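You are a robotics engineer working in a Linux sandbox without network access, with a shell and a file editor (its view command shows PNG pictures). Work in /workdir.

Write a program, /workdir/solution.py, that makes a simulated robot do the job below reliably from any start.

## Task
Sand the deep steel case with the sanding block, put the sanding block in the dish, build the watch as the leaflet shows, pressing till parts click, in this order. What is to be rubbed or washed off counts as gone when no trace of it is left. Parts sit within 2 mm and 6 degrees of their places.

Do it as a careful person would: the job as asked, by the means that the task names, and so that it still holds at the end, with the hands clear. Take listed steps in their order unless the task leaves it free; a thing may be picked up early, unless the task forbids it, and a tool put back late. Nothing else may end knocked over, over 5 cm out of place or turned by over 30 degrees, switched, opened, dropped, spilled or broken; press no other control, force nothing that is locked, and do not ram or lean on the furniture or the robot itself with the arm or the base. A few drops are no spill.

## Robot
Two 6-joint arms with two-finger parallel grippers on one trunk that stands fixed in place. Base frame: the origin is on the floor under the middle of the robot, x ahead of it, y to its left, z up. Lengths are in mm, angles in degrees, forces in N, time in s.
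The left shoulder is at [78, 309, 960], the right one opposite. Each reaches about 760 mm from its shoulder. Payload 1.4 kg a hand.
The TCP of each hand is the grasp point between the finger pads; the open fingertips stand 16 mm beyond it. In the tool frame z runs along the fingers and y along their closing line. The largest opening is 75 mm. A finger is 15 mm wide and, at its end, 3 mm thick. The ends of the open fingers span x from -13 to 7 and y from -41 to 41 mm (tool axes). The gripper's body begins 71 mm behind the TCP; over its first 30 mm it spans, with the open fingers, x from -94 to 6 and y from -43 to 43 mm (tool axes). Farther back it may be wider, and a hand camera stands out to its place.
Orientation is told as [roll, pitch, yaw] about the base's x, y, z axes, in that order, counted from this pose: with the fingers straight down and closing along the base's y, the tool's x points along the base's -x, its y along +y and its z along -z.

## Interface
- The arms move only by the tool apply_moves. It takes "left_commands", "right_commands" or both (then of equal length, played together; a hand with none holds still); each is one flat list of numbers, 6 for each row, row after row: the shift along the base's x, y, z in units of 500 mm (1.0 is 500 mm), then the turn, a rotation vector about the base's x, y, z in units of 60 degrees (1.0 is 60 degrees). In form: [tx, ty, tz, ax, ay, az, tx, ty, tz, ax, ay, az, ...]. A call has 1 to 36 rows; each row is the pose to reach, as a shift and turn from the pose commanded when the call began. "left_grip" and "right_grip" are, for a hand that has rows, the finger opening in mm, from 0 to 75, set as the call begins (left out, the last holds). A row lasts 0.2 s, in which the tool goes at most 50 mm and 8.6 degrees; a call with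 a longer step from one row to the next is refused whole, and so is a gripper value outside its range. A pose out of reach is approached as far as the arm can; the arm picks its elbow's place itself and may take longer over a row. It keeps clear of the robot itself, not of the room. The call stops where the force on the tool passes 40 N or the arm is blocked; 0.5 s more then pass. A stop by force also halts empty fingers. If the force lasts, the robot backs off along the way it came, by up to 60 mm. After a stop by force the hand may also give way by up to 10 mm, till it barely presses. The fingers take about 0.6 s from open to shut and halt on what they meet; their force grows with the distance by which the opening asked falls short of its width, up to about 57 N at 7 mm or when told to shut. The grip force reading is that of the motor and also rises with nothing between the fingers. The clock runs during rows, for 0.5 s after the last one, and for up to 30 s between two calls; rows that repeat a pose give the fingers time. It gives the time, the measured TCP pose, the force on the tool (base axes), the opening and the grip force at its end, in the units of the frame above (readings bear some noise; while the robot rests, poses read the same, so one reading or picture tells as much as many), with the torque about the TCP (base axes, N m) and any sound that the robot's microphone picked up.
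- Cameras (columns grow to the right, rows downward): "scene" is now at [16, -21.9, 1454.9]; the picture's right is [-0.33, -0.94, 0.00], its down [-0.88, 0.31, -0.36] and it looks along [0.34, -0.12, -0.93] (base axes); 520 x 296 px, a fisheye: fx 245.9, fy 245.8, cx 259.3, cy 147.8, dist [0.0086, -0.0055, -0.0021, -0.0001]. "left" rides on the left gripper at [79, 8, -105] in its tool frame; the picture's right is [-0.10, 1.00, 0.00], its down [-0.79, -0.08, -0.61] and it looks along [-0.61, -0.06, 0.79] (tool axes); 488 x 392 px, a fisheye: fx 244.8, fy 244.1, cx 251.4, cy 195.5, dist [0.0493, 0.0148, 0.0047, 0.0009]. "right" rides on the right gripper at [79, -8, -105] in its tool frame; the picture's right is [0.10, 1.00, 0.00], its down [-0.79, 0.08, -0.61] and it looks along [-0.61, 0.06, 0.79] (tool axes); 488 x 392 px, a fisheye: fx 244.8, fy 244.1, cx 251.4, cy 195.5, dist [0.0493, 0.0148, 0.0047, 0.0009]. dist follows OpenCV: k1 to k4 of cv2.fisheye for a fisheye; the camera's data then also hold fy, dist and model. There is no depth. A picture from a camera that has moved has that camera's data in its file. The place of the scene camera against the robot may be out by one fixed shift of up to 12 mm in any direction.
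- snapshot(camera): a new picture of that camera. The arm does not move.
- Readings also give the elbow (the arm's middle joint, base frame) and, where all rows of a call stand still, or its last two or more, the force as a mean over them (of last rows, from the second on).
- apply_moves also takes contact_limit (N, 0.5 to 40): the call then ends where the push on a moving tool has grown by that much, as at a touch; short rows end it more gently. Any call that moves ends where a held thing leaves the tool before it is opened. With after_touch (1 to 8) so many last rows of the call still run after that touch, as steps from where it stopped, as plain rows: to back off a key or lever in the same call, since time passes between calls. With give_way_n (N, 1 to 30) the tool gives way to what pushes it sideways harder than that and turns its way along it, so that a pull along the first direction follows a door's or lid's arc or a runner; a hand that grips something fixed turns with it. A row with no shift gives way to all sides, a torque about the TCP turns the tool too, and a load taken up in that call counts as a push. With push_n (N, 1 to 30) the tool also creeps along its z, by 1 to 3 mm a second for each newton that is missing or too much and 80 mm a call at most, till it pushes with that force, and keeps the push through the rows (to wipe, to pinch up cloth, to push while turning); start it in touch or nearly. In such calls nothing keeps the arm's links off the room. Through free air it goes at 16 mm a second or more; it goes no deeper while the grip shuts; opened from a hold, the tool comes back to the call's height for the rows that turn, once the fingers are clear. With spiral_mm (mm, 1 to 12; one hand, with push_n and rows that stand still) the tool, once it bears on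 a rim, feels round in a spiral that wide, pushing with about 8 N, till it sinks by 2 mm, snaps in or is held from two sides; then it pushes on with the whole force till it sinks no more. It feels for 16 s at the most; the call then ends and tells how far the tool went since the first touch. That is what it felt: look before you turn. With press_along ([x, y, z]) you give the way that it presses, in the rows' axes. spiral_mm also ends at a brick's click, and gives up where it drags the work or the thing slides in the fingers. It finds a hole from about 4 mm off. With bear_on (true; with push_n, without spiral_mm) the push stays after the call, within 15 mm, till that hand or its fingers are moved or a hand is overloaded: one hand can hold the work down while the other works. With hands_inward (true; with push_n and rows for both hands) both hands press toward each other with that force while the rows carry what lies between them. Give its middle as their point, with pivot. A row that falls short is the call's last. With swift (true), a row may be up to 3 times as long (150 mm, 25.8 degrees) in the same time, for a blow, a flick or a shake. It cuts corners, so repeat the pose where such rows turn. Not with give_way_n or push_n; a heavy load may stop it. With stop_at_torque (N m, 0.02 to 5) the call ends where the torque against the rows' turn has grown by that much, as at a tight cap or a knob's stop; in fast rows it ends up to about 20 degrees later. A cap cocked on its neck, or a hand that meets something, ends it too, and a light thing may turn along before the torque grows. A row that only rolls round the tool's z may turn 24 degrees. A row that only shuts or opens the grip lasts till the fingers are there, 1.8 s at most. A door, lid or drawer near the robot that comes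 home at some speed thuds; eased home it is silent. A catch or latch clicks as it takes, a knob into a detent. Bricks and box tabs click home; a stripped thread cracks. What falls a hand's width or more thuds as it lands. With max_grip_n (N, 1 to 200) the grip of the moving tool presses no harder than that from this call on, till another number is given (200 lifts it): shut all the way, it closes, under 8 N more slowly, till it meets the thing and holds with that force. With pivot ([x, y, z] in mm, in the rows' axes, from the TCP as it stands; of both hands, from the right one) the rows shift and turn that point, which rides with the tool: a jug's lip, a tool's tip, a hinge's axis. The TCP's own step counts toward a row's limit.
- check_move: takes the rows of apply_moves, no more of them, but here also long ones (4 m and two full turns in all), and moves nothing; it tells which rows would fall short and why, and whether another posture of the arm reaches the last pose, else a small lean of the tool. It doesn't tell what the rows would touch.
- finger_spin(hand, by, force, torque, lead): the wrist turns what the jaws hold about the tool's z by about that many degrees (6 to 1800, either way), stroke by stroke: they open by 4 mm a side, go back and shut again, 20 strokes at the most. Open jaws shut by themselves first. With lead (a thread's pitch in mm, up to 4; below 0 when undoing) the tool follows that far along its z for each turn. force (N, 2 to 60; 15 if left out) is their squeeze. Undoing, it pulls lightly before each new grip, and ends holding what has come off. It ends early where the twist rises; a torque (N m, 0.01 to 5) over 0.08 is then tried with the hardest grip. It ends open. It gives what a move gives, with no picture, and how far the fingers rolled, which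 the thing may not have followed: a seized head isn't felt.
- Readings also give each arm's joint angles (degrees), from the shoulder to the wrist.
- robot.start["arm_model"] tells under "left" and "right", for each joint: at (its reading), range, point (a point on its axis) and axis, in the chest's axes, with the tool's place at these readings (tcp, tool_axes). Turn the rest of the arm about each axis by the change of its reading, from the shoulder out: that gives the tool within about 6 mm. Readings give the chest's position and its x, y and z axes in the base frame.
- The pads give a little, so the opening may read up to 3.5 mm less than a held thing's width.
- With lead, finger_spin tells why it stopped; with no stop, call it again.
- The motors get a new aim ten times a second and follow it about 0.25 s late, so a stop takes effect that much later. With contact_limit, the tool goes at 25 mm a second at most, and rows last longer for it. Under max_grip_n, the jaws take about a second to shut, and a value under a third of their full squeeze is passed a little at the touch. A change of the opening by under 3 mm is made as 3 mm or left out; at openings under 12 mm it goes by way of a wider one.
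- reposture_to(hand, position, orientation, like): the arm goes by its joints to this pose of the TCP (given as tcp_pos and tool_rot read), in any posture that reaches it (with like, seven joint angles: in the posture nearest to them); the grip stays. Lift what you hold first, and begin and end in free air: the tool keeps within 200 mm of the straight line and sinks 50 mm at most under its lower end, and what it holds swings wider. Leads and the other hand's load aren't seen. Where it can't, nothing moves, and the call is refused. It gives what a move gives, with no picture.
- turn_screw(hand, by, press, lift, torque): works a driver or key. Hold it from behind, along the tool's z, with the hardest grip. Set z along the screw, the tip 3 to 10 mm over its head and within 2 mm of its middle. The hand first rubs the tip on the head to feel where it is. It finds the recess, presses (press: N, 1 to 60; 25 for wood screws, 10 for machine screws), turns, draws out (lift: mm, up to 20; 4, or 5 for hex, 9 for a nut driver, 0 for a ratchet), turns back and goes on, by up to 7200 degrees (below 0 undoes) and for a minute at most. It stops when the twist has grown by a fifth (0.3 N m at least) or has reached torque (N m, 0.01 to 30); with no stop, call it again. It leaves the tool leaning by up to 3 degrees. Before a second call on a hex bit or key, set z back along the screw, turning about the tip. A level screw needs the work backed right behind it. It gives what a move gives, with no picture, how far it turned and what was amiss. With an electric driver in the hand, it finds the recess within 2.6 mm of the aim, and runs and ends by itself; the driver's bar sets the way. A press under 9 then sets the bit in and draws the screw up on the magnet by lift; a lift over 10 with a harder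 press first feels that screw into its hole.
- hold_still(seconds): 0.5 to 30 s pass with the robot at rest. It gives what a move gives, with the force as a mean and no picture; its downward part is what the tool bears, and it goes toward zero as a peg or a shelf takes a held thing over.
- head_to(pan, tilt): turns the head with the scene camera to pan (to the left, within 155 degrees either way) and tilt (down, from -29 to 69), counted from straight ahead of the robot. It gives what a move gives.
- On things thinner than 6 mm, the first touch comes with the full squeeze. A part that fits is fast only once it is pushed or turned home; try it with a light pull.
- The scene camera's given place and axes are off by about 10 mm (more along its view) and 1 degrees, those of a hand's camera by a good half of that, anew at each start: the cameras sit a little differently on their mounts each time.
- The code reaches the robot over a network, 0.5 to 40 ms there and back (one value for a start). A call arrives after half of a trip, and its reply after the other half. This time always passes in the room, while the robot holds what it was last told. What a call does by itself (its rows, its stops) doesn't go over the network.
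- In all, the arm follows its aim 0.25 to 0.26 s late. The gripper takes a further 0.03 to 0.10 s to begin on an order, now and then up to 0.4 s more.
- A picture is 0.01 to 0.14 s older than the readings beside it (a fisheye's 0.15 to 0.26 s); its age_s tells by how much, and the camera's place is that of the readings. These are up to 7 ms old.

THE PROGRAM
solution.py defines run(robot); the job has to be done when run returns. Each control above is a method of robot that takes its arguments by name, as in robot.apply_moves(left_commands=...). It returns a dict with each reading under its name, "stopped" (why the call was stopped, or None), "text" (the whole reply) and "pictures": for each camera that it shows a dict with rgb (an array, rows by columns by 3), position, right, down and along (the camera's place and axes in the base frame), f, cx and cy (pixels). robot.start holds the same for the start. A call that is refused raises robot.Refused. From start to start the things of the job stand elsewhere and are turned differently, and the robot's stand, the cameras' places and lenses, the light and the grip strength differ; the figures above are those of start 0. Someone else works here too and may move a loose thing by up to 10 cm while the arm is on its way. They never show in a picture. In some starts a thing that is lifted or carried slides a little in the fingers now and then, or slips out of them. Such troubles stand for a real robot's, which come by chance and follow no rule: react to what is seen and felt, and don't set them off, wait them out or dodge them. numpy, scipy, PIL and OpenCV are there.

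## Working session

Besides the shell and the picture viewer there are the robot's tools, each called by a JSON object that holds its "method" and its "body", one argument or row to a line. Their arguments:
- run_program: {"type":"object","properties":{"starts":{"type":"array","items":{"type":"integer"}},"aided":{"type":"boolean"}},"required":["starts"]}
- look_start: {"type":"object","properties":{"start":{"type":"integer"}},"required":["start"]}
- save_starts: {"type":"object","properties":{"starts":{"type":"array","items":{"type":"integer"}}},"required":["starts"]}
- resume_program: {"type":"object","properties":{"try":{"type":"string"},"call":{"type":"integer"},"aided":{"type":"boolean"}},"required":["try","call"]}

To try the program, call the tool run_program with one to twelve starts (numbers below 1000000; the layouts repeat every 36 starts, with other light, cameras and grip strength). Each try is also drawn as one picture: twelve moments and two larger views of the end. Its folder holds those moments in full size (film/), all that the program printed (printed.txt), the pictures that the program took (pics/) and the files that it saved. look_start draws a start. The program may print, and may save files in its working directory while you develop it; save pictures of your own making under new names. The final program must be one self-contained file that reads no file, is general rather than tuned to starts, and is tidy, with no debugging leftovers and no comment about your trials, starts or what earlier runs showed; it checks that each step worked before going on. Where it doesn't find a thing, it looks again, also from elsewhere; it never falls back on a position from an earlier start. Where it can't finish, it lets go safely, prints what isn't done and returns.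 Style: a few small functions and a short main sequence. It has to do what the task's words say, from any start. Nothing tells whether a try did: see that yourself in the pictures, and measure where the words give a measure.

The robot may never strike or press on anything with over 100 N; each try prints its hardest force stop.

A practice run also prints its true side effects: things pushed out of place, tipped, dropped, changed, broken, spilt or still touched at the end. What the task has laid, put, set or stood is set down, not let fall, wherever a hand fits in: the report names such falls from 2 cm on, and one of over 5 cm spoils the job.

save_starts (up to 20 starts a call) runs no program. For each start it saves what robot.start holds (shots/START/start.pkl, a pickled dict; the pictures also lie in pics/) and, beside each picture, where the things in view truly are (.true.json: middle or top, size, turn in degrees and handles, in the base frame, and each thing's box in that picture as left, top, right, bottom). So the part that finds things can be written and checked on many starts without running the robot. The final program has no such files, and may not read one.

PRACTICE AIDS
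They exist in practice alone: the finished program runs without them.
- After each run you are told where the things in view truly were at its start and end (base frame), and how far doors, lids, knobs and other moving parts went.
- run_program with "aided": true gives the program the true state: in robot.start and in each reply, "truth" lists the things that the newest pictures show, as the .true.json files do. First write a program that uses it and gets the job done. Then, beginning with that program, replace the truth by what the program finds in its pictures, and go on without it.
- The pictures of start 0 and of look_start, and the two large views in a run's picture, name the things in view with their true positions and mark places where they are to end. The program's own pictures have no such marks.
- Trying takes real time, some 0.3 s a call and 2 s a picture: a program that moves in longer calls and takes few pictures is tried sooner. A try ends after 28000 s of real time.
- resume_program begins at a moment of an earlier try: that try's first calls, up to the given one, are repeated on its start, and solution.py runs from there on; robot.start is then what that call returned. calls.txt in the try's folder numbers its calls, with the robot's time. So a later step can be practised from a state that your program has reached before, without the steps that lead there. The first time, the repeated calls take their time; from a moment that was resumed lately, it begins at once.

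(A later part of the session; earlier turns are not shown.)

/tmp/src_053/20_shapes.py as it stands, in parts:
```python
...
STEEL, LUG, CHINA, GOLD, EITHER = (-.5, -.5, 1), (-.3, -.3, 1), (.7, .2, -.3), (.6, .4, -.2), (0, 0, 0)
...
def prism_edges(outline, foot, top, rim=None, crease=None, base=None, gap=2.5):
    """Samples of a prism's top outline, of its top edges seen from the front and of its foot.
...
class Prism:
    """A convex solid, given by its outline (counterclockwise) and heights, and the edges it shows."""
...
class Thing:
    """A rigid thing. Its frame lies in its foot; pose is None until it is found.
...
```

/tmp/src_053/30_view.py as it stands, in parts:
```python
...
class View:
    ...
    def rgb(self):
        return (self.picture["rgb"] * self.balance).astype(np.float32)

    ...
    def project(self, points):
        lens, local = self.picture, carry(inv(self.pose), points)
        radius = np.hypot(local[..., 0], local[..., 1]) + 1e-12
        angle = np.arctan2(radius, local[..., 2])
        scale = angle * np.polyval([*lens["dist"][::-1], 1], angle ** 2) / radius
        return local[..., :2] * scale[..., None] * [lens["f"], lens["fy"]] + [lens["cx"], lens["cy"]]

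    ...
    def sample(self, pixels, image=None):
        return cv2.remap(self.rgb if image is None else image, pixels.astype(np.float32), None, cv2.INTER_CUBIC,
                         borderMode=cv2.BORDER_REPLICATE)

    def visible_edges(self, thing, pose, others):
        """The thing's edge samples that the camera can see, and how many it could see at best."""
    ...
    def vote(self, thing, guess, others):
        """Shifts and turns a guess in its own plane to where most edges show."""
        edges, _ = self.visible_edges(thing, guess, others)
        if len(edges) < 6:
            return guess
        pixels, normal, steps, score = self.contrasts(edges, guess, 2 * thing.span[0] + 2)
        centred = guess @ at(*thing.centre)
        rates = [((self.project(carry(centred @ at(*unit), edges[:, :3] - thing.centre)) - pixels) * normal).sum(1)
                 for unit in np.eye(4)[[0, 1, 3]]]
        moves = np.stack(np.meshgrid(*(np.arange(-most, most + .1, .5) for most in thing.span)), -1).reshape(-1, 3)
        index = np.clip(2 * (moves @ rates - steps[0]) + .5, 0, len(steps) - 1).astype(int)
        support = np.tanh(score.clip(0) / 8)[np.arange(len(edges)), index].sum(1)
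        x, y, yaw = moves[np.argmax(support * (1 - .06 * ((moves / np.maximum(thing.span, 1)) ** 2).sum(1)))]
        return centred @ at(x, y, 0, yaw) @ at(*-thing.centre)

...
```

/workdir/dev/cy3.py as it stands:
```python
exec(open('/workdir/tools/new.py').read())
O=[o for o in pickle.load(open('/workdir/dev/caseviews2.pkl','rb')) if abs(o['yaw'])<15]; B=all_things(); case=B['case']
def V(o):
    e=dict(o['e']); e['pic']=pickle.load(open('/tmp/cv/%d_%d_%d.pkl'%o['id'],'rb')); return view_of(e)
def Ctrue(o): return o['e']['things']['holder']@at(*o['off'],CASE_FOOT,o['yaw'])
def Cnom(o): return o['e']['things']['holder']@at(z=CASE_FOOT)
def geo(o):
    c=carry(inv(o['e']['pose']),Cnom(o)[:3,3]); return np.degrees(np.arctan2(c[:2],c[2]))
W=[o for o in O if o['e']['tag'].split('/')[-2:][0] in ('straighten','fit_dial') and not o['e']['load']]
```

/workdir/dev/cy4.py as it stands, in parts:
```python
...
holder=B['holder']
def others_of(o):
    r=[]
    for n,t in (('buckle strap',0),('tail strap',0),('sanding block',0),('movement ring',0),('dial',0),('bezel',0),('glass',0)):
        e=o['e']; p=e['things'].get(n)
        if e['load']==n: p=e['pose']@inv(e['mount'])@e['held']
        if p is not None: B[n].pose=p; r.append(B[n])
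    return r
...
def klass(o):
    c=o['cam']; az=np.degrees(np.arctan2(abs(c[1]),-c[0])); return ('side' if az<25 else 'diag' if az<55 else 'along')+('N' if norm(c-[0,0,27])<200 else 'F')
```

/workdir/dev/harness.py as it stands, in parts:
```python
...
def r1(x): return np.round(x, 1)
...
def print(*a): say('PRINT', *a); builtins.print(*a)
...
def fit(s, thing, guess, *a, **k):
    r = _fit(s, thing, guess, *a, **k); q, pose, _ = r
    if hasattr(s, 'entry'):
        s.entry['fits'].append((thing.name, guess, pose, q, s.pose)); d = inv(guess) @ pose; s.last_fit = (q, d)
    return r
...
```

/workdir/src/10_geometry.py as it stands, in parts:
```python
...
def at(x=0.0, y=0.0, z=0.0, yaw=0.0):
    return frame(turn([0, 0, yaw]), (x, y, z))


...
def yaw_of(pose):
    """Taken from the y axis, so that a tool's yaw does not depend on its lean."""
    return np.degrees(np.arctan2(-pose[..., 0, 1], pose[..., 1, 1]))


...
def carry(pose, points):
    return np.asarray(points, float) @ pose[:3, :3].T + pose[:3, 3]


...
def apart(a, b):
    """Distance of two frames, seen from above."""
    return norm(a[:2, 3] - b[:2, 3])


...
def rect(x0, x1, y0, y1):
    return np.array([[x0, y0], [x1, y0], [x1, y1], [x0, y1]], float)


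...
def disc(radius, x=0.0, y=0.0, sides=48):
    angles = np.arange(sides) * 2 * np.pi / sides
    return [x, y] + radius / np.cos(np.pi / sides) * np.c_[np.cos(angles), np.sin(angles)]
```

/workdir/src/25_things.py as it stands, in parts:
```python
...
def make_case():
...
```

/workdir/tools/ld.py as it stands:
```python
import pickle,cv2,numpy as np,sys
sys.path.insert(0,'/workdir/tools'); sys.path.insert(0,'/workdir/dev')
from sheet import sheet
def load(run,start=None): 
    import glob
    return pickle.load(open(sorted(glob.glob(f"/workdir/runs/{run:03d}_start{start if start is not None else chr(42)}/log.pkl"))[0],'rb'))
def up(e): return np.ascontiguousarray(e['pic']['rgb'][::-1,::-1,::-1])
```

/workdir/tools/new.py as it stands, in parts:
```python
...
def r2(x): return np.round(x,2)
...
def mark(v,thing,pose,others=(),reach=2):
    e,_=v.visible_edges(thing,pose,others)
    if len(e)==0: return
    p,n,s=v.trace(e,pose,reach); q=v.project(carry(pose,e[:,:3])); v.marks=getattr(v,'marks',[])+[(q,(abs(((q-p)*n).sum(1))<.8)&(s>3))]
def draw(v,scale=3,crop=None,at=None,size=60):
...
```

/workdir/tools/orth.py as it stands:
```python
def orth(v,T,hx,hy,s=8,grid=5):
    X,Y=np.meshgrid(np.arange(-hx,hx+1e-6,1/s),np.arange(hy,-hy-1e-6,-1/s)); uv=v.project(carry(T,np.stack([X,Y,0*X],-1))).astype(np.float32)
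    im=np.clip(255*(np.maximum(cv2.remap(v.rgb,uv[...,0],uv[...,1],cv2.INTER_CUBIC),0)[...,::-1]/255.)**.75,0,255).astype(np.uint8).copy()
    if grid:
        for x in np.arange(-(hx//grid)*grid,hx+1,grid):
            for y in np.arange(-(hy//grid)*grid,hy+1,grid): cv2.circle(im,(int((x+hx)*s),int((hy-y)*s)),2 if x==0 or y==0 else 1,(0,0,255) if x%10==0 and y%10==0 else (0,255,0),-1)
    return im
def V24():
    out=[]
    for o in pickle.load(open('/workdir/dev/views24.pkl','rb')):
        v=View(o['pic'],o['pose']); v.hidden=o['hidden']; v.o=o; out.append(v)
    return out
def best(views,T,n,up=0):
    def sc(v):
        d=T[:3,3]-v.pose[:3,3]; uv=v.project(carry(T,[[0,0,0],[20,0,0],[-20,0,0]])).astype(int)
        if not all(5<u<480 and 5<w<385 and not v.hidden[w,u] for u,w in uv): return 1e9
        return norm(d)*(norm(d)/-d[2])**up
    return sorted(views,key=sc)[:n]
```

View /workdir/v/a.png

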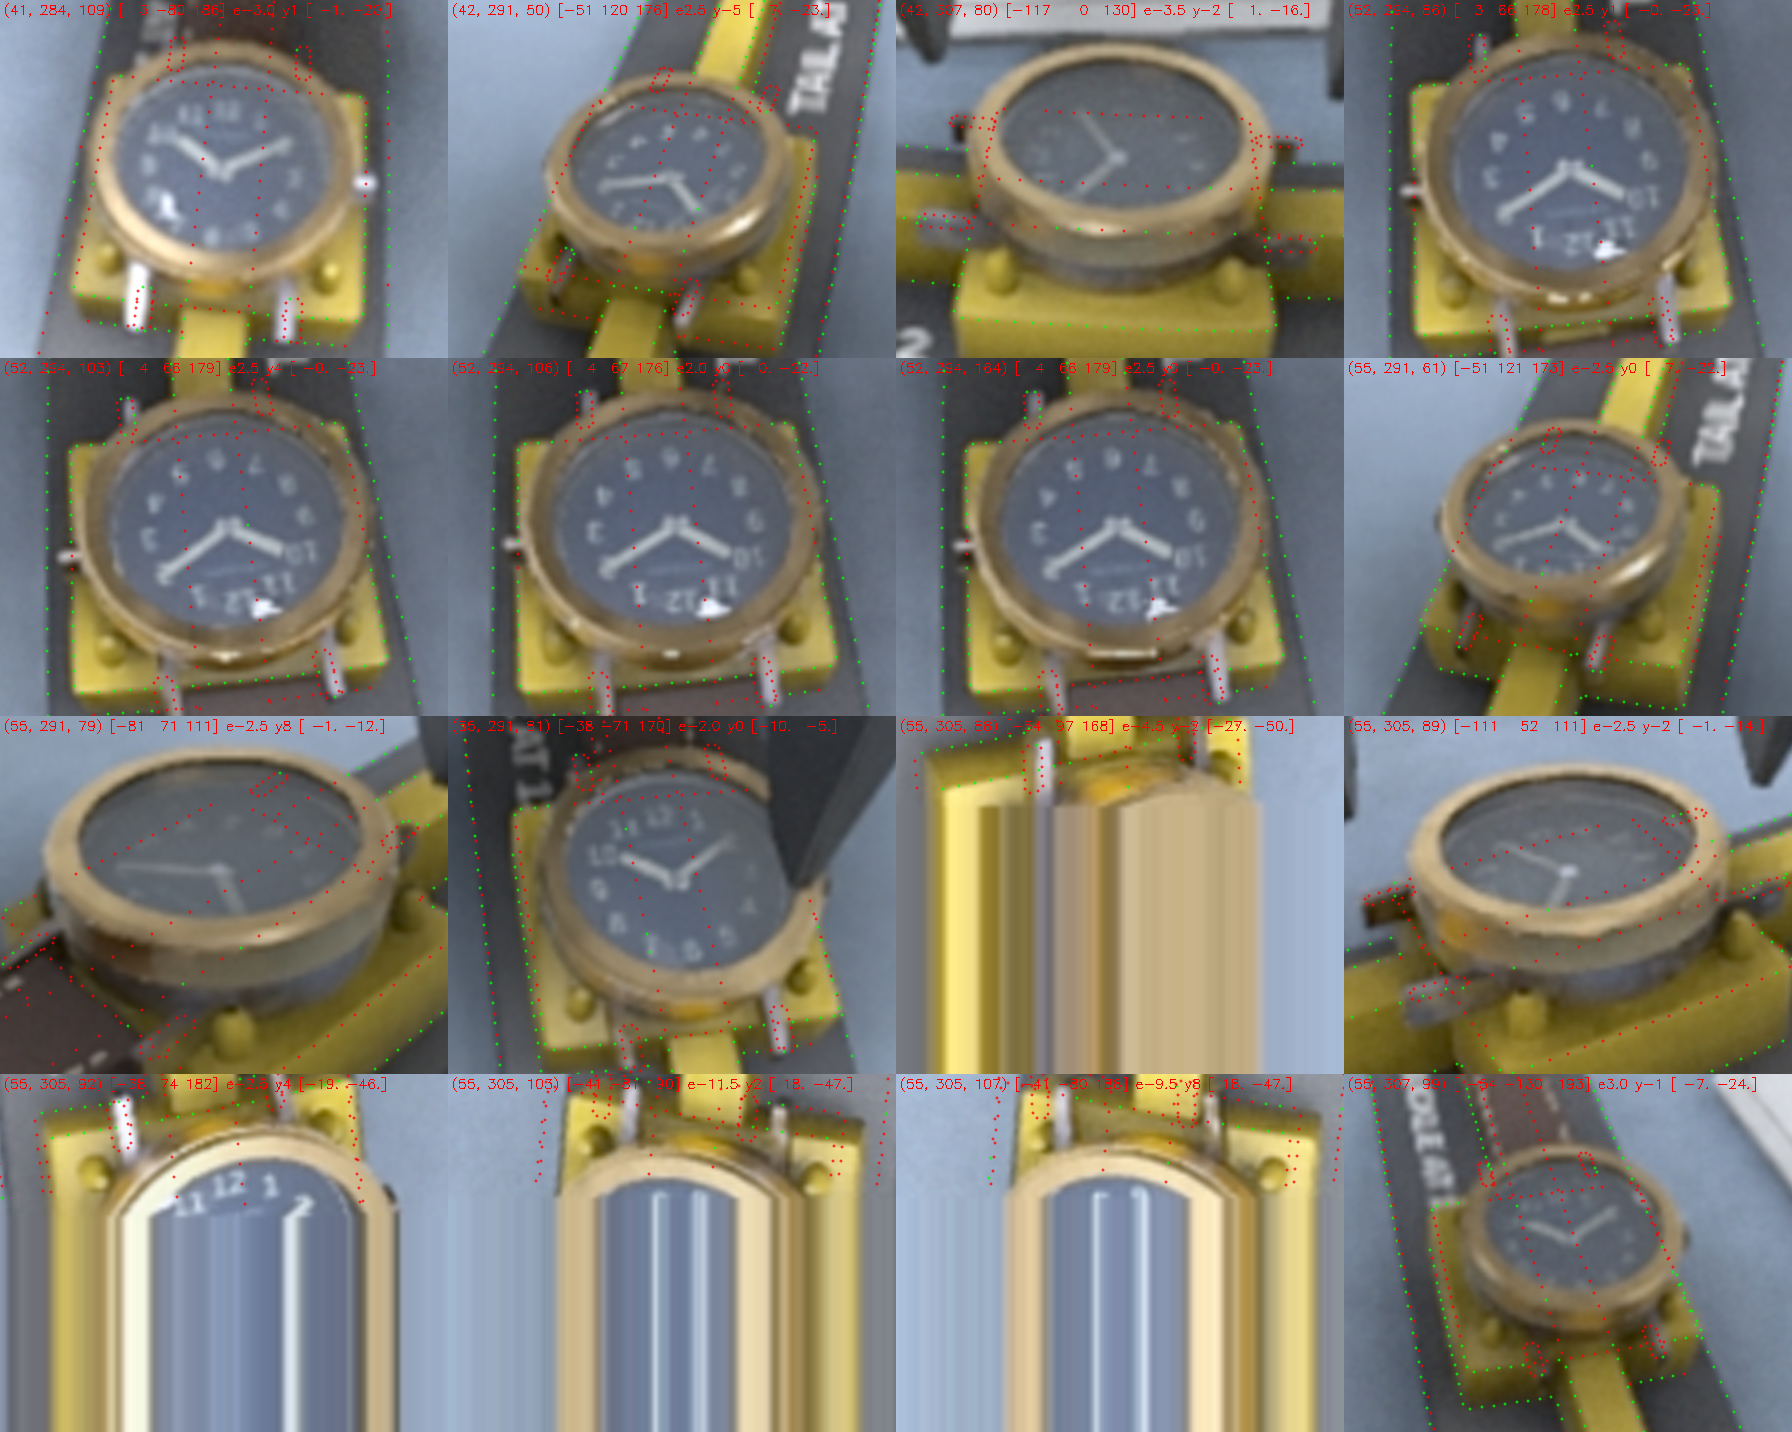

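```bash
cd /workdir && cat ev lg; grep -n "fit_strap" runs/055_start305/log.txt; awk '/> fit_strap tail/{f=1} f' runs/055_start305/log.txt | grep -E "TR|stage|> (land|press|pinch|take|let_go|straighten)|watch_case|TEXT|PRINT|arrive" | cut -c1-210 | head -70
```

```text
#!/bin/bash
# ev RUN START... : events
r=$1; shift
for s in "$@"; do echo "== $s"; grep "${P:-TR\|TEXT\|PRINT\|STEP}" $(printf "runs/%03d_start%d/log.txt" $((10#$r)) $s) | sed 's/  */ /g; s/\.0 / /g; s/\.0,/,/g' | cut -c1-${W:-170}; done
#!/bin/bash
# lg run start 'pattern' nlines [occurrence] [exclude]
f=$(printf "/workdir/runs/%03d_start%d/log.txt" $((10#$1)) $2)
n=$(grep -n -- "$3" $f | sed -n "${5:-1}p" | cut -d: -f1)
tail -n +$n $f | grep -v -- "${6:-^zzz}" | head -${4:-30} | sed 's/  */ /g; s/\.0 / /g; s/-0 /0 /g' | cut -c1-${W:-200}
336: 977.6  > fit_strap buckle strap @567
386:1112.5  > fit_strap tail strap @655
1112.5   > straighten -1.00 @655
1142.9    > pinch bezel 10.00 @664
1178.7       arrive [-0.3 -0.3 -0.4] F [-10.4, 5.7, 0.8]
1185.1       arrive [0 -0.2 0.9] F [-2.4, 0.3, 0.2]
1223.5   > take tail strap [0 3.5 3.5 7 7] [] @697
1238.7      arrive [-0.6 -0.2 -0.4] F [-1.5, -0.1, 1.1]
1246.2   > land right case (0.0 -24.0 5.5 y-90.0 t7.0) [0.45 1 2.50] @712
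1261.9      arrive [1.3 0.5 1.8] F [2.0, 1.0, 0.4]
1267.1      arrive [-0.3 -1 -1.7] F [-9.4, -4.0, 0.4]
1272.2      arrive [-0.8 -0.2 -1.3] F [-2.5, -1.5, 1.3]
1273.3   > let_go right @731
1278.7    TR before case 2,1 y-82 t0 z22..34 | dial 0,1 y-86 t0 z24..31 | glass 0,1 y76 t0 z32..37 | bezel 0,1 y154 t0 z31..38 | buckle -8,67 y-84 t0 z22..26 | tail 1,-81 y-91 t4 z22..32
1278.7    > press tail strap 38 @736
1292.7       arrive [0.8 1.4 5.1] F [-2.0, -1.4, 0.2]
1297.8       arrive [0.8 0.7 4.3] F [-1.8, -0.8, 2.7]
1303.0       arrive [0 0.5 4.1] F [0.0, 0.4, 2.3]
1309.7       arrive [0.4 0.7 4.4] F [-1.9, 0.1, 1.9]
1316.5       arrive [-0.2 0.8 0.8] F [-1.4, -0.5, 1.5]
1319.8       stage 5 tip 11.0 F [3.0, 2.1, 4.9]
1321.1       stage 11 tip 10.2 F [2.2, 1.5, 7.6]
1322.0       stage 18 tip 10.1 F [0.9, 0.6, 7.8]
1323.0       stage 26 tip 10.2 F [1.5, 0.6, 8.3]
1324.3        TEXT ['heard: snap', 'stopped in row 3 (right hand): the arm was blocked (hand on something outside); the commanded pose is now the measured one'] [-3.3, -1.7, 0.5] width 37.7
1324.3       stage 38 tip 12.9 F [-3.3, -1.7, 0.5]
1326.7    TR after clicks 1 case 2,-1 y-82 t0 z22..33 | dial -1,-1 y-83 t0 z24..31 | glass 0,-1 y76 t0 z32..37 | bezel 0,-1 y154 t0 z31..38 | buckle -8,65 y-84 t0 z22..26 | tail 17,-80 y-76 t0 z22..26
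```

```bash
cd /workdir && cat > /tmp/a.py <<'E'
exec(open('/workdir/dev/cy4.py').read())
import random; random.seed(3)
S=[o for o in O if klass(o) in('sideN',) and not o['e']['load'] and norm(o['cam'])<175]
D=[o for o in O if klass(o) in('diagN',) and not o['e']['load'] and norm(o['cam'])<185]
print(len(S),len(D)); ims=[]
for o in random.sample(S,8)+random.sample(D,4):
    v=V(o); v.marks=[]
    lug=Thing('l',[Prism(rect(*sorted((10.9*x,13.6*x)),*sorted((17*y,29.6*y))),0.5,5.4,LUG,None,LUG,gap=1.5) for x in (1,-1) for y in (1,-1)]+[Prism(disc(21),0,11)]); mark(v,lug,Cnom(o)@at(yaw=o['yaw']))
    im=draw(v,5,at=Ctrue(o)@at(z=3),size=66)
    cv2.putText(im,f"{o['id']} {np.round(o['cam']).astype(int)} y{o['yaw']:.0f} {r1(o['off'])}",(3,14),0,.55,(0,0,255),1); ims.append(im[40:-40])
cv2.imwrite('/workdir/v/a.png',np.vstack([np.hstack(ims[k:k+3]) for k in (0,3,6,9)]))
E
python3 /tmp/a.py
```

```text
141 130
```

View /workdir/v/a.png

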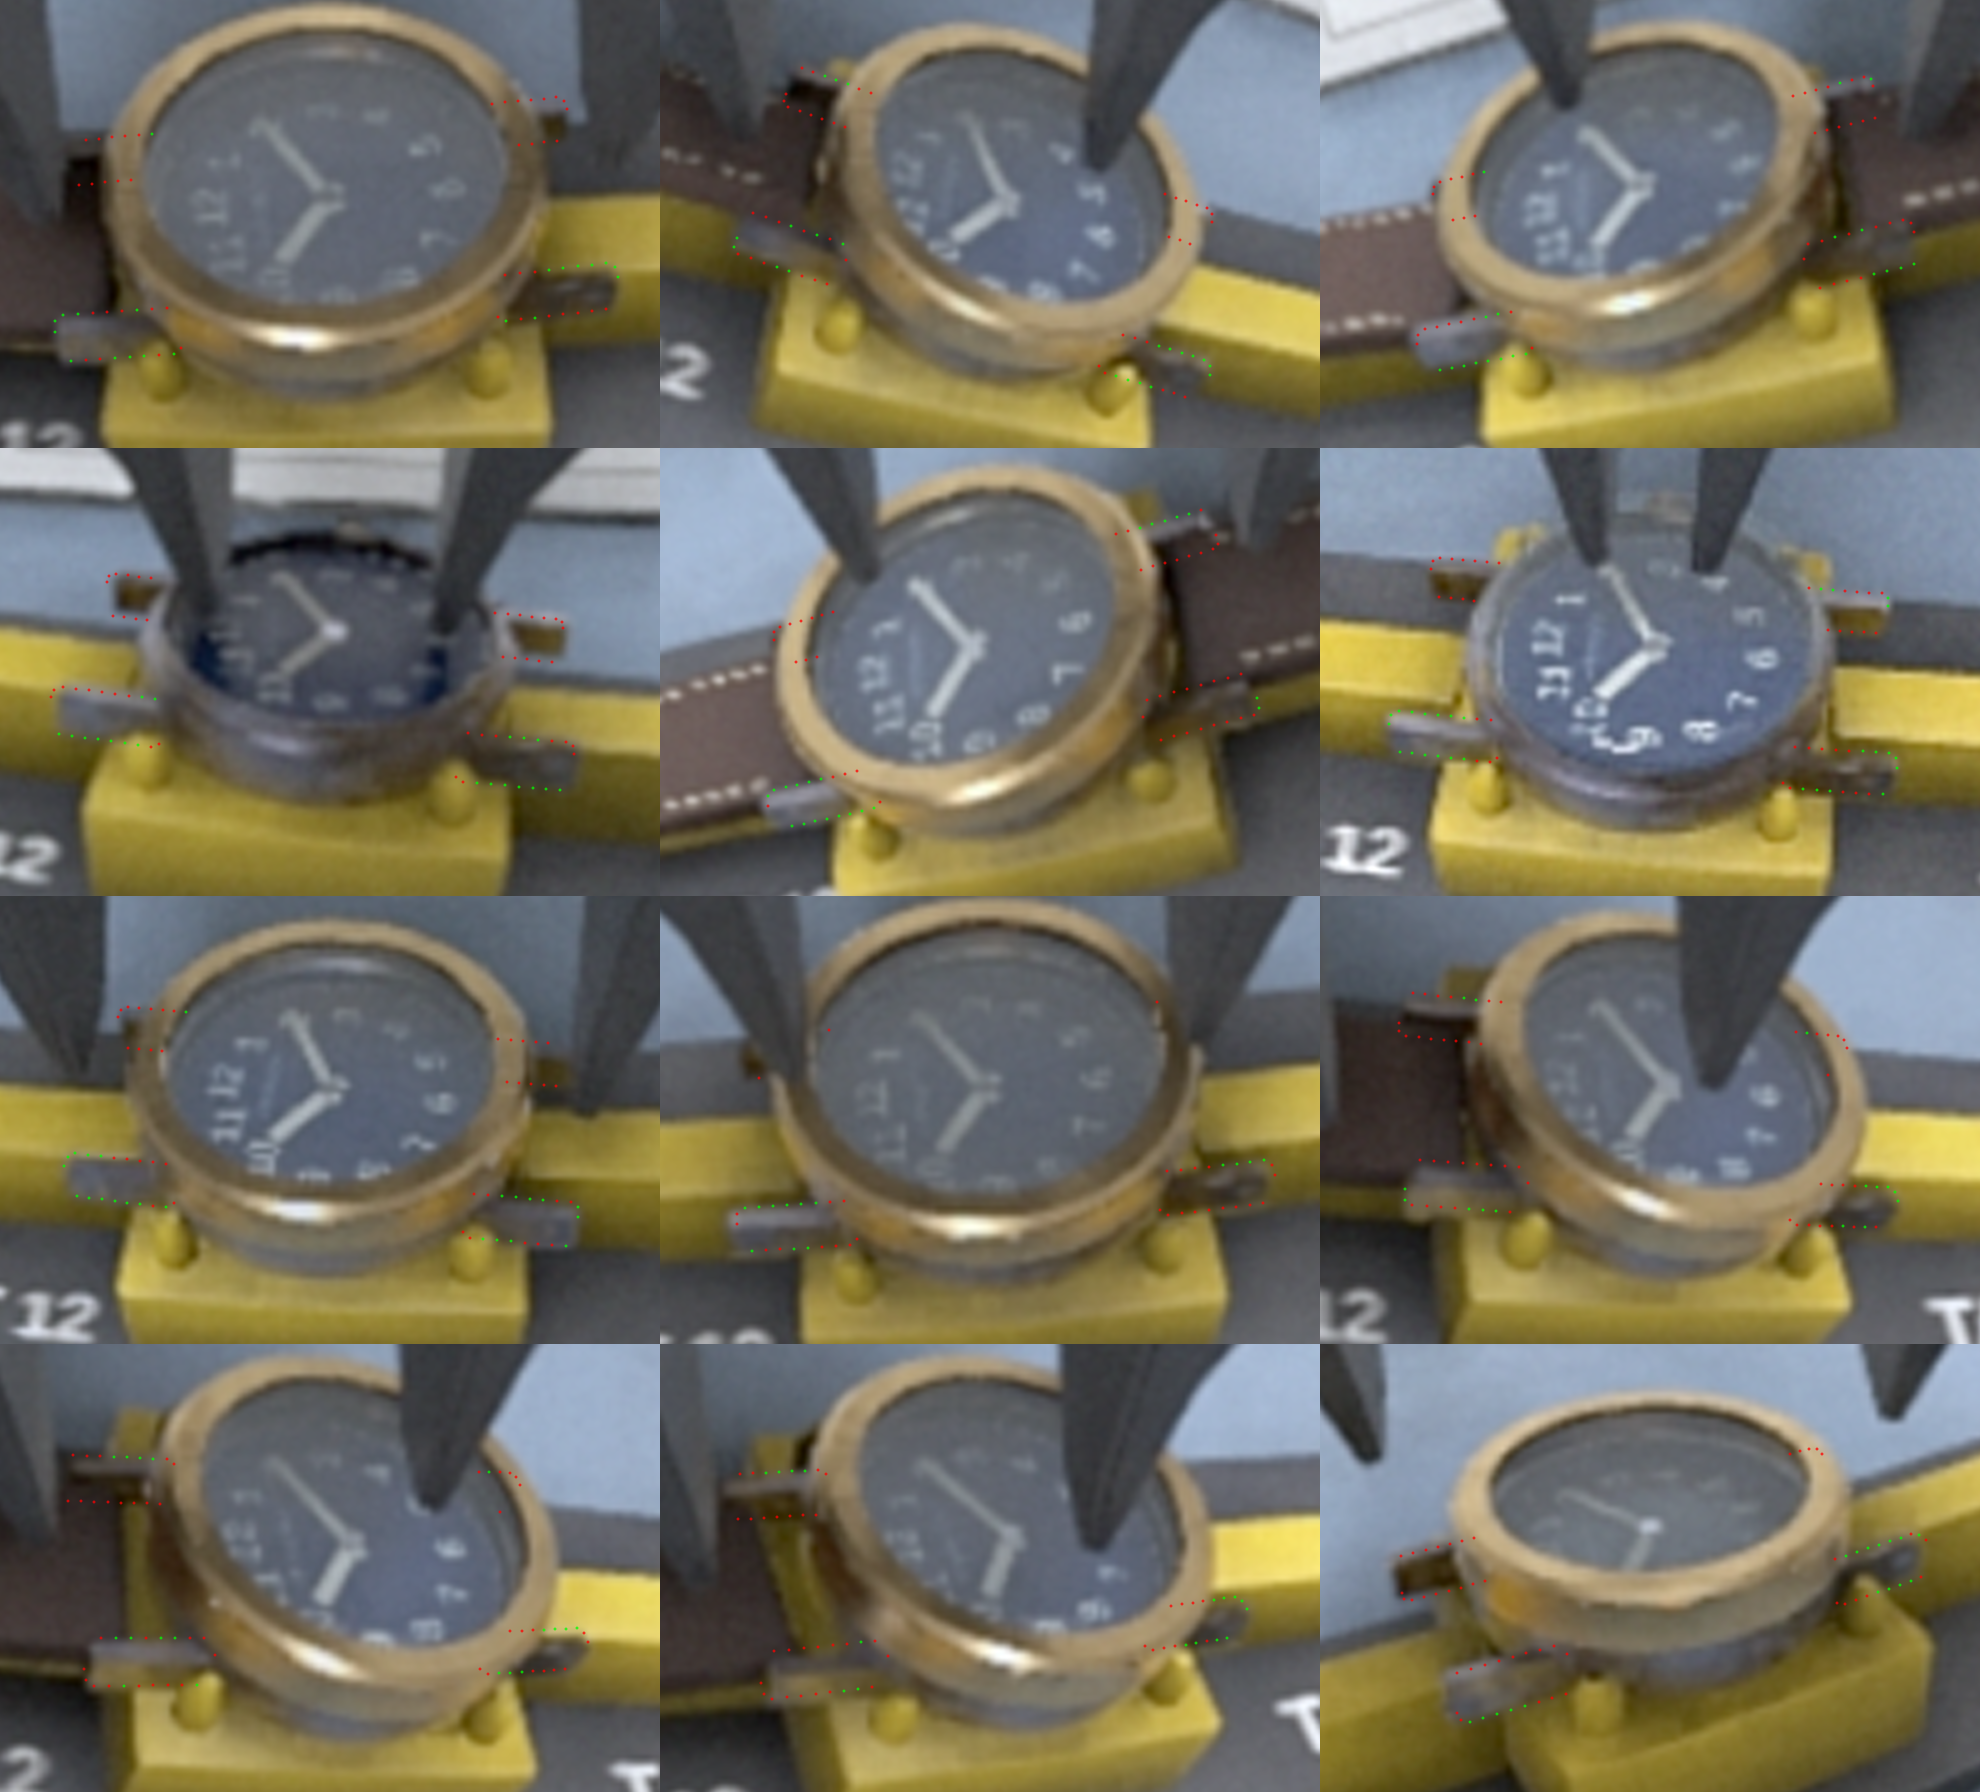

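```bash
cd /workdir && cat > dev/cy5.py <<'E'
exec(open('/workdir/dev/cy4.py').read())
# precompute colour profiles across the lug edges and the centre from the bezel / case in the same picture
def lug_thing(z0=.5,z1=5.4,x0=10.9,x1=13.6,y1=29.6):
    return Thing('l',[Prism(rect(*sorted((x0*x,x1*x)),*sorted((17*y,y1*y))),z0,z1,(1,0,0),(0,1,0),(0,0,1),gap=1.) for x in (1,-1) for y in (1,-1)]+[Prism(disc(21.6),0,11.3)])
lug=lug_thing(); D=[]
for o in O:
    if klass(o)[-1]=='F' and o not in W or abs(geo(o)).max()>33: continue
    if o['e']['load']=='sanding block' and hash(o['id'])%4: continue
    v=V(o); oth=others_of(o)+[holder]; holder.pose=o['e']['things']['holder']; C=Cnom(o)
    bez='fluted bezel' in o['on'] and o['e']['load']!='bezel'
    cen={}
    if bez:
        B['bezel'].pose=C@B['bezel'].seat
        if B['bezel'] not in oth: oth.append(B['bezel'])
        F=v.fit(B['bezel'],B['bezel'].pose,(1.5,1.5,.1,.1,.1,.1),(4,3,2,2),[t for t in oth if t.name not in('bezel','glass','dial','movement ring')]); cen['bezel']=((inv(C)@F.pose)[:2,3],F.quality)
    F=v.fit(case,C@at(yaw=o['yaw']),(1.5,1.5,.1,.1,.1,.1),(4,3,2,2),[t for t in oth if t.name not in('glass','dial','movement ring')]); cen['case']=((inv(C)@F.pose)[:2,3],F.quality)
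    y0=np.round(o['yaw']/6)*6*0
    P=C@at(yaw=y0)
    e,_=v.visible_edges(lug,P,[t for t in oth if t.name not in('glass','dial','movement ring')])
    if len(e)<10: continue
    pts=carry(P,e[:,:3]); px=v.project(pts)
    along,out=(v.project(pts+.1*e[:,k:k+3]@P[:3,:3].T)-px for k in (3,12)); scale=norm(along,axis=1)*10; along/=norm(along,axis=1)[:,None]+1e-12
    n=along[:,::-1]*[1,-1]; n*=np.sign((out*n).sum(1))[:,None]
    steps=np.arange(-14,14.1,.5); prof=v.sample(px[:,None]+steps[:,None]*n[:,None])
    rates=np.array([((v.project(carry(P@at(*u),e[:,:3]))-px)*n).sum(1) for u in np.eye(4)[[0,1,3]]])
    D.append(dict(id=o['id'],k=klass(o),bez=bez,on=len(o['on']),load=o['e']['load'],yaw=o['yaw'],off=o['off'],cen=cen,e=e,prof=prof.astype(np.float16),rates=rates,scale=scale,cam=o['cam'],tag=o['e']['tag']))
pickle.dump(D,open('/tmp/prof.pkl','wb')); print(len(D))
E
sed -i 's/ and o not in W or/ or/' dev/cy5.py; time python3 dev/cy5.py
cat > dev/cy6.py <<'E'
exec(open('/workdir/tools/new.py').read())
D=pickle.load(open('/tmp/prof.pkl','rb')); yaws=np.arange(-12,12.1,.25)
def support(d,mode,col=(-.3,-.3,1),kinds=(1,0,1),sig=1.,k=8):
    p=d['prof'].astype(np.float32)
    if 'log' in mode: p=np.log(p.clip(0)+8)*100
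    ch=-2*gaussian_filter1d(p,sig,axis=1,order=1,mode='nearest')
    s=(ch@np.array(col,np.float32)) if 'mag' not in mode else norm(ch,axis=2)/1.7
    if 'both' in mode: s=s.clip(0)+.35*norm(ch,axis=2)
    if 'signed' in mode: s=s/np.sqrt(abs(s)+4)
    else: s=np.tanh(s.clip(0)/k)
    return s*(d['e'][:,15:]@kinds)[:,None]
def est(d,s,centre,sx):
    g=np.arange(-1.5,1.6,.5)*min(sx/.6,1) if sx else np.zeros(1)
    mv=np.stack(np.meshgrid(centre[0]+g,centre[1]+g[::2] if sx else [centre[1]],yaws,indexing='ij'),-1)
    ix=np.clip(2*(mv@d['rates']+14),0,55.99); i=ix.astype(int); f=ix-i; r=np.arange(len(s))
    sc=(s[r,i]*(1-f)+s[r,i+1]*f).sum(-1)
    if sx: sc=sc-.02*sc.max()*(((mv[...,:2]-centre)/sx)**2).sum(-1)
    return mv.reshape(-1,3)[sc.argmax()]
def report(name,fn,sel=lambda d:not d['load']):
    R={}
    for d in D:
        if sel(d): R.setdefault((d['k'][:-1],min(d['on'],3) if d['bez'] else 0),[]).append(fn(d)-d['yaw'])
    print(name.ljust(26),' | '.join(f"{np.sqrt(np.mean(np.square(R[k]).clip(0,25))):.1f} {int((abs(np.array(R[k]))>3).sum()):2d}" for k in sorted(R)))
    return {k:len(R[k]) for k in sorted(R)}
def cen(d):
    c,q=d['cen'].get('bezel',d['cen']['case']); return c if q>.5 else np.zeros(2)
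E
cat > /tmp/a.py <<'E'
exec(open('/workdir/dev/cy6.py').read())
for mode in ('signed','tanh','log tanh','log signed','mag','both','log both'):
  for cn,c,sx in (('nom',lambda d:np.zeros(2),0),('cen',cen,0),('cen+',cen,.6)):
    n=report(mode+' '+cn,lambda d:est(d,support(d,mode,k=25 if 'mag' in mode or 'both' in mode else 10),c(d),sx)[2])
print(n)
for w in ('bezel','case'):
    a=np.array([d['cen'][w][0]-d['off'] for d in D if w in d['cen'] and d['cen'][w][1]>.5 and not d['load']]); print(w,len(a),r2(a.mean(0)),r2(a.std(0)))
print(r2(np.std([d['off'] for d in D],0)))
E
python3 /tmp/a.py
```

```text
1128
signed nom                 1.4  7 | 1.7  2 | 2.3 15 | 2.0 19 | 1.9  2 | 1.1  0 | 1.9 13 | 1.0  1 | 1.5  2
signed cen                 1.2  4 | 2.6 11 | 1.8 10 | 1.8 12 | 2.3  3 | 4.4 49 | 1.6  8 | 1.9  9 | 4.1 49
signed cen+                1.2  3 | 2.0  6 | 1.7  7 | 2.1 20 | 2.1  2 | 1.7  5 | 3.0 39 | 2.2 12 | 1.7  6
tanh nom                   1.2  4 | 1.7  1 | 2.2 13 | 1.8 14 | 1.9  2 | 1.1  1 | 0.6  0 | 0.6  0 | 1.4  3
tanh cen                   0.9  2 | 2.5 10 | 1.8 10 | 1.5  8 | 2.3  3 | 3.8 32 | 0.6  0 | 1.8  6 | 3.5 40
tanh cen+                  0.7  1 | 2.0  4 | 1.6  5 | 1.6  9 | 1.9  2 | 1.0  0 | 0.7  1 | 1.3  4 | 1.2  1
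log tanh nom               1.8 11 | 2.0  3 | 2.2 12 | 2.6 33 | 2.2  2 | 1.3  1 | 1.7  8 | 1.3  3 | 2.0  7
log tanh cen               1.6  7 | 2.8 16 | 1.9 10 | 2.2 25 | 2.6  3 | 4.1 42 | 1.5  4 | 1.8  7 | 3.3 33
log tanh cen+              0.9  1 | 2.2  7 | 1.7  7 | 2.2 18 | 2.2  2 | 2.0  6 | 1.7 11 | 1.7  6 | 1.9  5
log signed nom             2.4 22 | 2.0  4 | 2.4 14 | 3.3 49 | 2.2  2 | 1.7  6 | 2.0 12 | 1.4  2 | 1.9  4
log signed cen             2.2 19 | 2.8 16 | 2.2 15 | 2.7 29 | 2.5  3 | 4.6 52 | 1.3  1 | 2.3 10 | 3.4 30
log signed cen+            1.6  7 | 2.1  5 | 1.8  7 | 2.7 30 | 2.4  2 | 3.2 21 | 2.7 31 | 2.6 15 | 2.1  9
mag nom                    1.0  1 | 2.7 11 | 2.2 11 | 1.4  1 | 2.0  1 | 1.8  5 | 1.5  4 | 0.9  0 | 1.5  5
mag cen                    0.7  1 | 2.3  8 | 1.7  6 | 1.1  2 | 1.9  1 | 2.8 12 | 1.2  3 | 1.8  8 | 3.3 30
mag cen+                   0.6  0 | 2.1  5 | 1.8  8 | 1.1  1 | 1.4  0 | 2.3  8 | 1.2  4 | 1.5  3 | 1.9  6
both nom                   0.8  0 | 1.4  1 | 1.9  8 | 1.2  1 | 1.2  0 | 1.1  0 | 1.1  0 | 0.7  0 | 1.2  4
both cen                   0.6  0 | 1.9  1 | 1.5  5 | 0.9  0 | 1.8  1 | 3.0 20 | 1.0  0 | 1.8  8 | 3.2 31
both cen+                  0.5  0 | 1.4  0 | 1.3  2 | 0.9  0 | 0.9  0 | 0.8  0 | 0.8  1 | 0.8  0 | 1.0  1
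log both nom               1.2  3 | 1.6  1 | 2.0  8 | 1.7 11 | 1.5  1 | 1.1  0 | 1.6  3 | 0.8  0 | 1.4  6
log both cen               0.9  2 | 2.6 15 | 1.7  7 | 1.0  1 | 1.9  2 | 2.9 20 | 1.4  2 | 1.8  8 | 2.8 20
log both cen+              0.5  0 | 1.8  4 | 1.5  3 | 1.1  0 | 1.4  0 | 1.1  0 | 1.5  4 | 1.2  3 | 1.2  0
{('along', 0): 85, ('along', 2): 43, ('along', 3): 68, ('diag', 0): 114, ('diag', 2): 14, ('diag', 3): 57, ('side', 0): 116, ('side', 2): 64, ('side', 3): 69}
bezel 302 [-0.93  0.42] [0.69 0.86]
case 401 [-0.07 -0.06] [0.39 0.47]
[0.5 0.6]
real	0m24.925s
user	0m24.599s
sys	0m0.364s
```

```bash
cd /workdir && cat >> dev/cy6.py <<'E'
def sup(d,col=(-.3,-.3,1),m=.35,k=25,sig=1.,kinds=(1,0,1),neg=0.,sq=False,grow=(0,0)):
    p=d['prof'].astype(np.float32); ch=-2*gaussian_filter1d(p,sig,axis=1,order=1,mode='nearest')
    s=ch@np.array(col,np.float32); s=np.maximum(s,neg*s)+m*norm(ch,axis=2)
    s=np.sqrt(s.clip(0)+k) -np.sqrt(k) if sq else np.tanh(s/k)
    return s*(d['e'][:,15:]@kinds)[:,None]
case_c=lambda d:d['cen']['case'][0]*.6 if d['cen']['case'][1]>.6 else np.zeros(2)
E
cat > /tmp/a.py <<'E'
exec(open('/workdir/dev/cy6.py').read())
Z=lambda d:np.zeros(2)
def go(name,c=Z,sx=.6,sel=lambda d:not d['load'],**k): return report(name,lambda d:est(d,sup(d,**k),c(d),sx)[2],sel)
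go('base'); go('casec',c=case_c); go('sx.3',sx=.3); go('sx1',sx=1.); go('sx.3 casec',sx=.3,c=case_c)
for m in (.2,.6): go(f'm{m}',m=m)
for k in (12,60): go(f'k{k}',k=k)
go('sq',sq=True,k=4)
for sig in (.6,2): go(f'sig{sig}',sig=sig)
go('crease',kinds=(1,.5,1)); go('crease1',kinds=(1,1,1)); go('nobase',kinds=(1,0,.4))
go('col0',col=(-.5,-.5,1)); go('col1',col=(-.1,-.1,1)); go('neg',neg=.3)
print(go('loaded',sel=lambda d:d['load']))
print(go('straps',sel=lambda d:d['load'] and 'strap' in d['load']))
E
python3 /tmp/a.py
```

```text
base                       0.6  0 | 1.1  1 | 1.4  3 | 0.9  0 | 0.8  0 | 0.9  1 | 0.7  0 | 0.5  0 | 0.7  1
casec                      0.6  0 | 1.0  0 | 1.1  1 | 0.9  0 | 0.8  0 | 0.7  0 | 0.7  0 | 0.5  0 | 0.7  1
sx.3                       0.6  0 | 1.3  1 | 1.8  8 | 0.9  0 | 1.1  0 | 1.0  2 | 0.9  0 | 0.6  0 | 1.0  2
sx1                        0.9  2 | 0.8  0 | 1.1  1 | 0.9  0 | 0.7  0 | 1.1  2 | 0.8  0 | 0.6  0 | 1.0  2
sx.3 casec                 0.5  0 | 1.1  0 | 1.4  3 | 0.9  0 | 1.1  0 | 0.7  1 | 0.9  0 | 0.6  0 | 1.0  1
m0.2                       0.6  0 | 1.1  0 | 1.5  5 | 0.8  0 | 0.8  0 | 0.6  0 | 0.7  0 | 0.5  0 | 0.7  1
m0.6                       0.6  0 | 1.2  1 | 1.4  3 | 1.0  1 | 0.7  0 | 1.1  3 | 0.7  0 | 0.5  0 | 0.9  1
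k12                        0.5  0 | 1.2  1 | 1.5  5 | 1.2  3 | 1.3  1 | 1.0  3 | 0.7  0 | 0.5  0 | 0.9  1
k60                        0.9  1 | 1.0  0 | 1.3  1 | 0.9  0 | 0.8  0 | 1.1  1 | 0.8  1 | 0.5  0 | 0.8  1
sq                         0.7  0 | 1.1  0 | 1.3  2 | 0.8  0 | 0.8  0 | 0.9  1 | 0.8  1 | 0.5  0 | 0.8  1
sig0.6                     0.6  0 | 1.0  0 | 1.3  1 | 0.9  0 | 0.8  0 | 1.0  1 | 0.8  0 | 0.5  0 | 0.7  1
sig2                       0.6  0 | 1.5  3 | 1.4  2 | 0.9  0 | 1.0  0 | 0.8  1 | 0.7  0 | 0.4  0 | 0.8  1
crease                     0.5  0 | 0.7  0 | 1.2  1 | 1.0  3 | 0.7  0 | 0.8  1 | 0.5  0 | 0.4  0 | 0.7  1
crease1                    0.5  0 | 0.6  0 | 1.2  2 | 1.1  5 | 0.7  0 | 0.8  1 | 0.4  0 | 0.4  0 | 0.9  3
nobase                     0.6  0 | 1.0  0 | 1.4  3 | 0.8  0 | 0.9  0 | 1.0  1 | 0.9  0 | 0.6  0 | 1.1  2
col0                       0.7  1 | 1.3  1 | 1.4  4 | 1.0  1 | 0.7  0 | 0.8  1 | 0.7  0 | 0.6  0 | 0.7  1
col1                       0.5  0 | 1.3  2 | 1.4  3 | 0.8  0 | 0.9  0 | 1.3  4 | 1.3  3 | 0.6  0 | 0.9  1
neg                        0.6  0 | 1.1  0 | 1.4  3 | 0.8  0 | 0.8  0 | 1.0  1 | 0.9  0 | 0.5  0 | 0.7  1
loaded                     1.4  9 | 1.2  0 | 0.9  3 | 0.5  0 | 0.6  1
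{('along', 0): 175, ('along', 3): 24, ('diag', 0): 163, ('diag', 3): 3, ('side', 0): 133}
straps                     1.2  0 | 0.5  0
{('along', 3): 24, ('diag', 3): 3}
```

```bash
cd /workdir && cat > dev/cy7.py <<'E'
exec(open('/workdir/dev/cy4.py').read())
import inspect,textwrap,re
src=open('/workdir/src/30_view.py').read()
if '2 * thing.span[0] + 2' in src: exec(src.replace('2 * thing.span[0] + 2','max(2 * thing.span[0], thing.span[2]) + 2'))
def mk(kinds,z0=.5,z1=5.4,x0=10.9,x1=13.6,y1=29.6,span=(1.5,1.5,11),wall=True,gap=1.):
    c=make_case(); lugs=[rect(*sorted((x0*x,x1*x)),*sorted((17*y,y1*y))) for x in (1,-1) for y in (1,-1)]
    return Thing('case',c.solids[:-4]+[Prism(l,1,5.4) for l in lugs],[prism_edges(disc(21.4),2.4,9.3,None,None,STEEL)]*wall+[prism_edges(l,z0,z1,*k,gap=gap) for l in lugs for k in kinds],span=span)
S=[]
for o in O:
    if klass(o)[-1]=='F' or abs(geo(o)).max()>33 or o['e']['load'] or hash(o['id'])%3==0: continue
    v=V(o); v.rgb; oth=others_of(o); holder.pose=o['e']['things']['holder']; oth.append(holder); import copy
    bez='fluted bezel' in o['on']
    if bez: B['bezel'].pose=Cnom(o)@B['bezel'].seat
    if bez and B['bezel'] not in oth: oth.append(B['bezel'])
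    oth=[copy.copy(t) for t in oth if apart(t.pose,holder.pose)<150]
    v.picture=dict(v.picture); v.picture.pop('rgb'); v.rgb=v.rgb.astype(np.float16); v.e=None
    S.append((o,v,oth,(klass(o)[:-1],min(len(o['on']),3) if bez else 0)))
def trial(name,fn,show=False):
    R={}; out=[]
    for o,v,oth,k in S:
        h=v.rgb; v.rgb=h.astype(np.float32); r=fn(o,v,oth); v.rgb=h; out.append(r)
        R.setdefault(k,[]).append([[yaw_of(inv(Cnom(o))@p)-o['yaw'],*((inv(Cnom(o))@p)[:2,3]-o['off'])] for p in r[:2]])
    for j in (0,1):
        A=np.array(sum(R.values(),[]))[:,j]
        print((name+' '+'vf'[j]).ljust(20),' | '.join(f"{np.sqrt(np.mean(np.square(np.array(R[k])[:,j,0]).clip(0,25))):.1f} {int((abs(np.array(R[k])[:,j,0])>3).sum()):2d}" for k in sorted(R)),r2(A[:,1:].mean(0)),r2(A[:,1:].std(0)),flush=True)
    if show: print({k:len(R[k]) for k in sorted(R)})
    return out
def generic(t,spread=(1,1,.1,.1,.1,2),reaches=(2,2,2)):
    def fn(o,v,oth):
        g=v.vote(t,Cnom(o),oth); F=v.fit(t,g,spread,reaches,oth); return g,F.pose,F
    return fn
E
cat > /tmp/a.py <<'E'
exec(open('/workdir/dev/cy7.py').read())
trial('LUG',generic(mk([(LUG,None,LUG)])),1)
trial('LUG+crease',generic(mk([(LUG,EITHER,LUG)])))
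trial('both',generic(mk([(LUG,None,LUG),(EITHER,None,EITHER)])))
trial('both+crease',generic(mk([(LUG,None,LUG),(EITHER,EITHER,EITHER)])))
trial('both+c nowall',generic(mk([(LUG,None,LUG),(EITHER,EITHER,EITHER)],wall=False)))
E
time python3 /tmp/a.py
```

```text
LUG v                0.7  0 | 1.8  3 | 1.5  3 | 1.5  5 | 2.1  1 | 0.8  0 | 0.8  1 | 0.8  0 | 1.0  0 [-0.   -0.06] [0.56 0.65]
LUG f                0.7  0 | 1.5  1 | 1.6  3 | 1.4  4 | 2.0  1 | 0.8  0 | 0.8  0 | 0.7  1 | 0.9  0 [-0.04 -0.08] [0.55 0.67]
{('along', 0): 54, ('along', 2): 26, ('along', 3): 46, ('diag', 0): 69, ('diag', 2): 7, ('diag', 3): 39, ('side', 0): 80, ('side', 2): 42, ('side', 3): 42}
LUG+crease v         0.6  0 | 1.1  0 | 1.0  0 | 1.0  1 | 2.0  1 | 0.6  0 | 0.5  0 | 0.5  0 | 0.8  0 [ 0.11 -0.05] [0.48 0.61]
LUG+crease f         0.6  0 | 0.9  0 | 0.9  0 | 1.0  1 | 2.0  1 | 0.4  0 | 0.5  0 | 0.4  0 | 0.8  0 [ 0.09 -0.05] [0.49 0.6 ]
both v               0.5  0 | 1.3  1 | 1.5  4 | 0.8  1 | 1.1  0 | 0.6  0 | 0.6  0 | 0.6  0 | 0.9  0 [-0.08 -0.03] [0.44 0.54]
both f               0.5  0 | 1.1  1 | 1.5  4 | 0.8  1 | 0.7  0 | 0.5  0 | 0.5  0 | 0.4  0 | 0.7  0 [-0.1  -0.06] [0.43 0.56]
both+crease v        0.6  0 | 0.7  0 | 1.0  1 | 0.7  1 | 1.1  0 | 0.5  0 | 0.5  0 | 0.4  0 | 0.8  0 [ 0.02 -0.03] [0.44 0.53]
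both+crease f        0.6  0 | 0.7  0 | 0.9  2 | 0.7  1 | 1.1  0 | 0.4  0 | 0.4  0 | 0.4  0 | 0.5  0 [-0.01 -0.05] [0.41 0.51]
both+c nowall v      0.6  0 | 0.9  0 | 1.5  4 | 0.7  1 | 1.1  0 | 0.5  0 | 0.5  0 | 0.4  0 | 0.7  0 [ 0.07 -0.03] [0.46 0.52]
both+c nowall f      0.6  0 | 1.0  0 | 1.4  5 | 0.6  1 | 1.0  0 | 0.4  0 | 0.4  0 | 0.3  0 | 0.5  0 [ 0.04 -0.07] [0.43 0.51]
real	0m42.251s
user	1m9.737s
sys	0m0.678s
```

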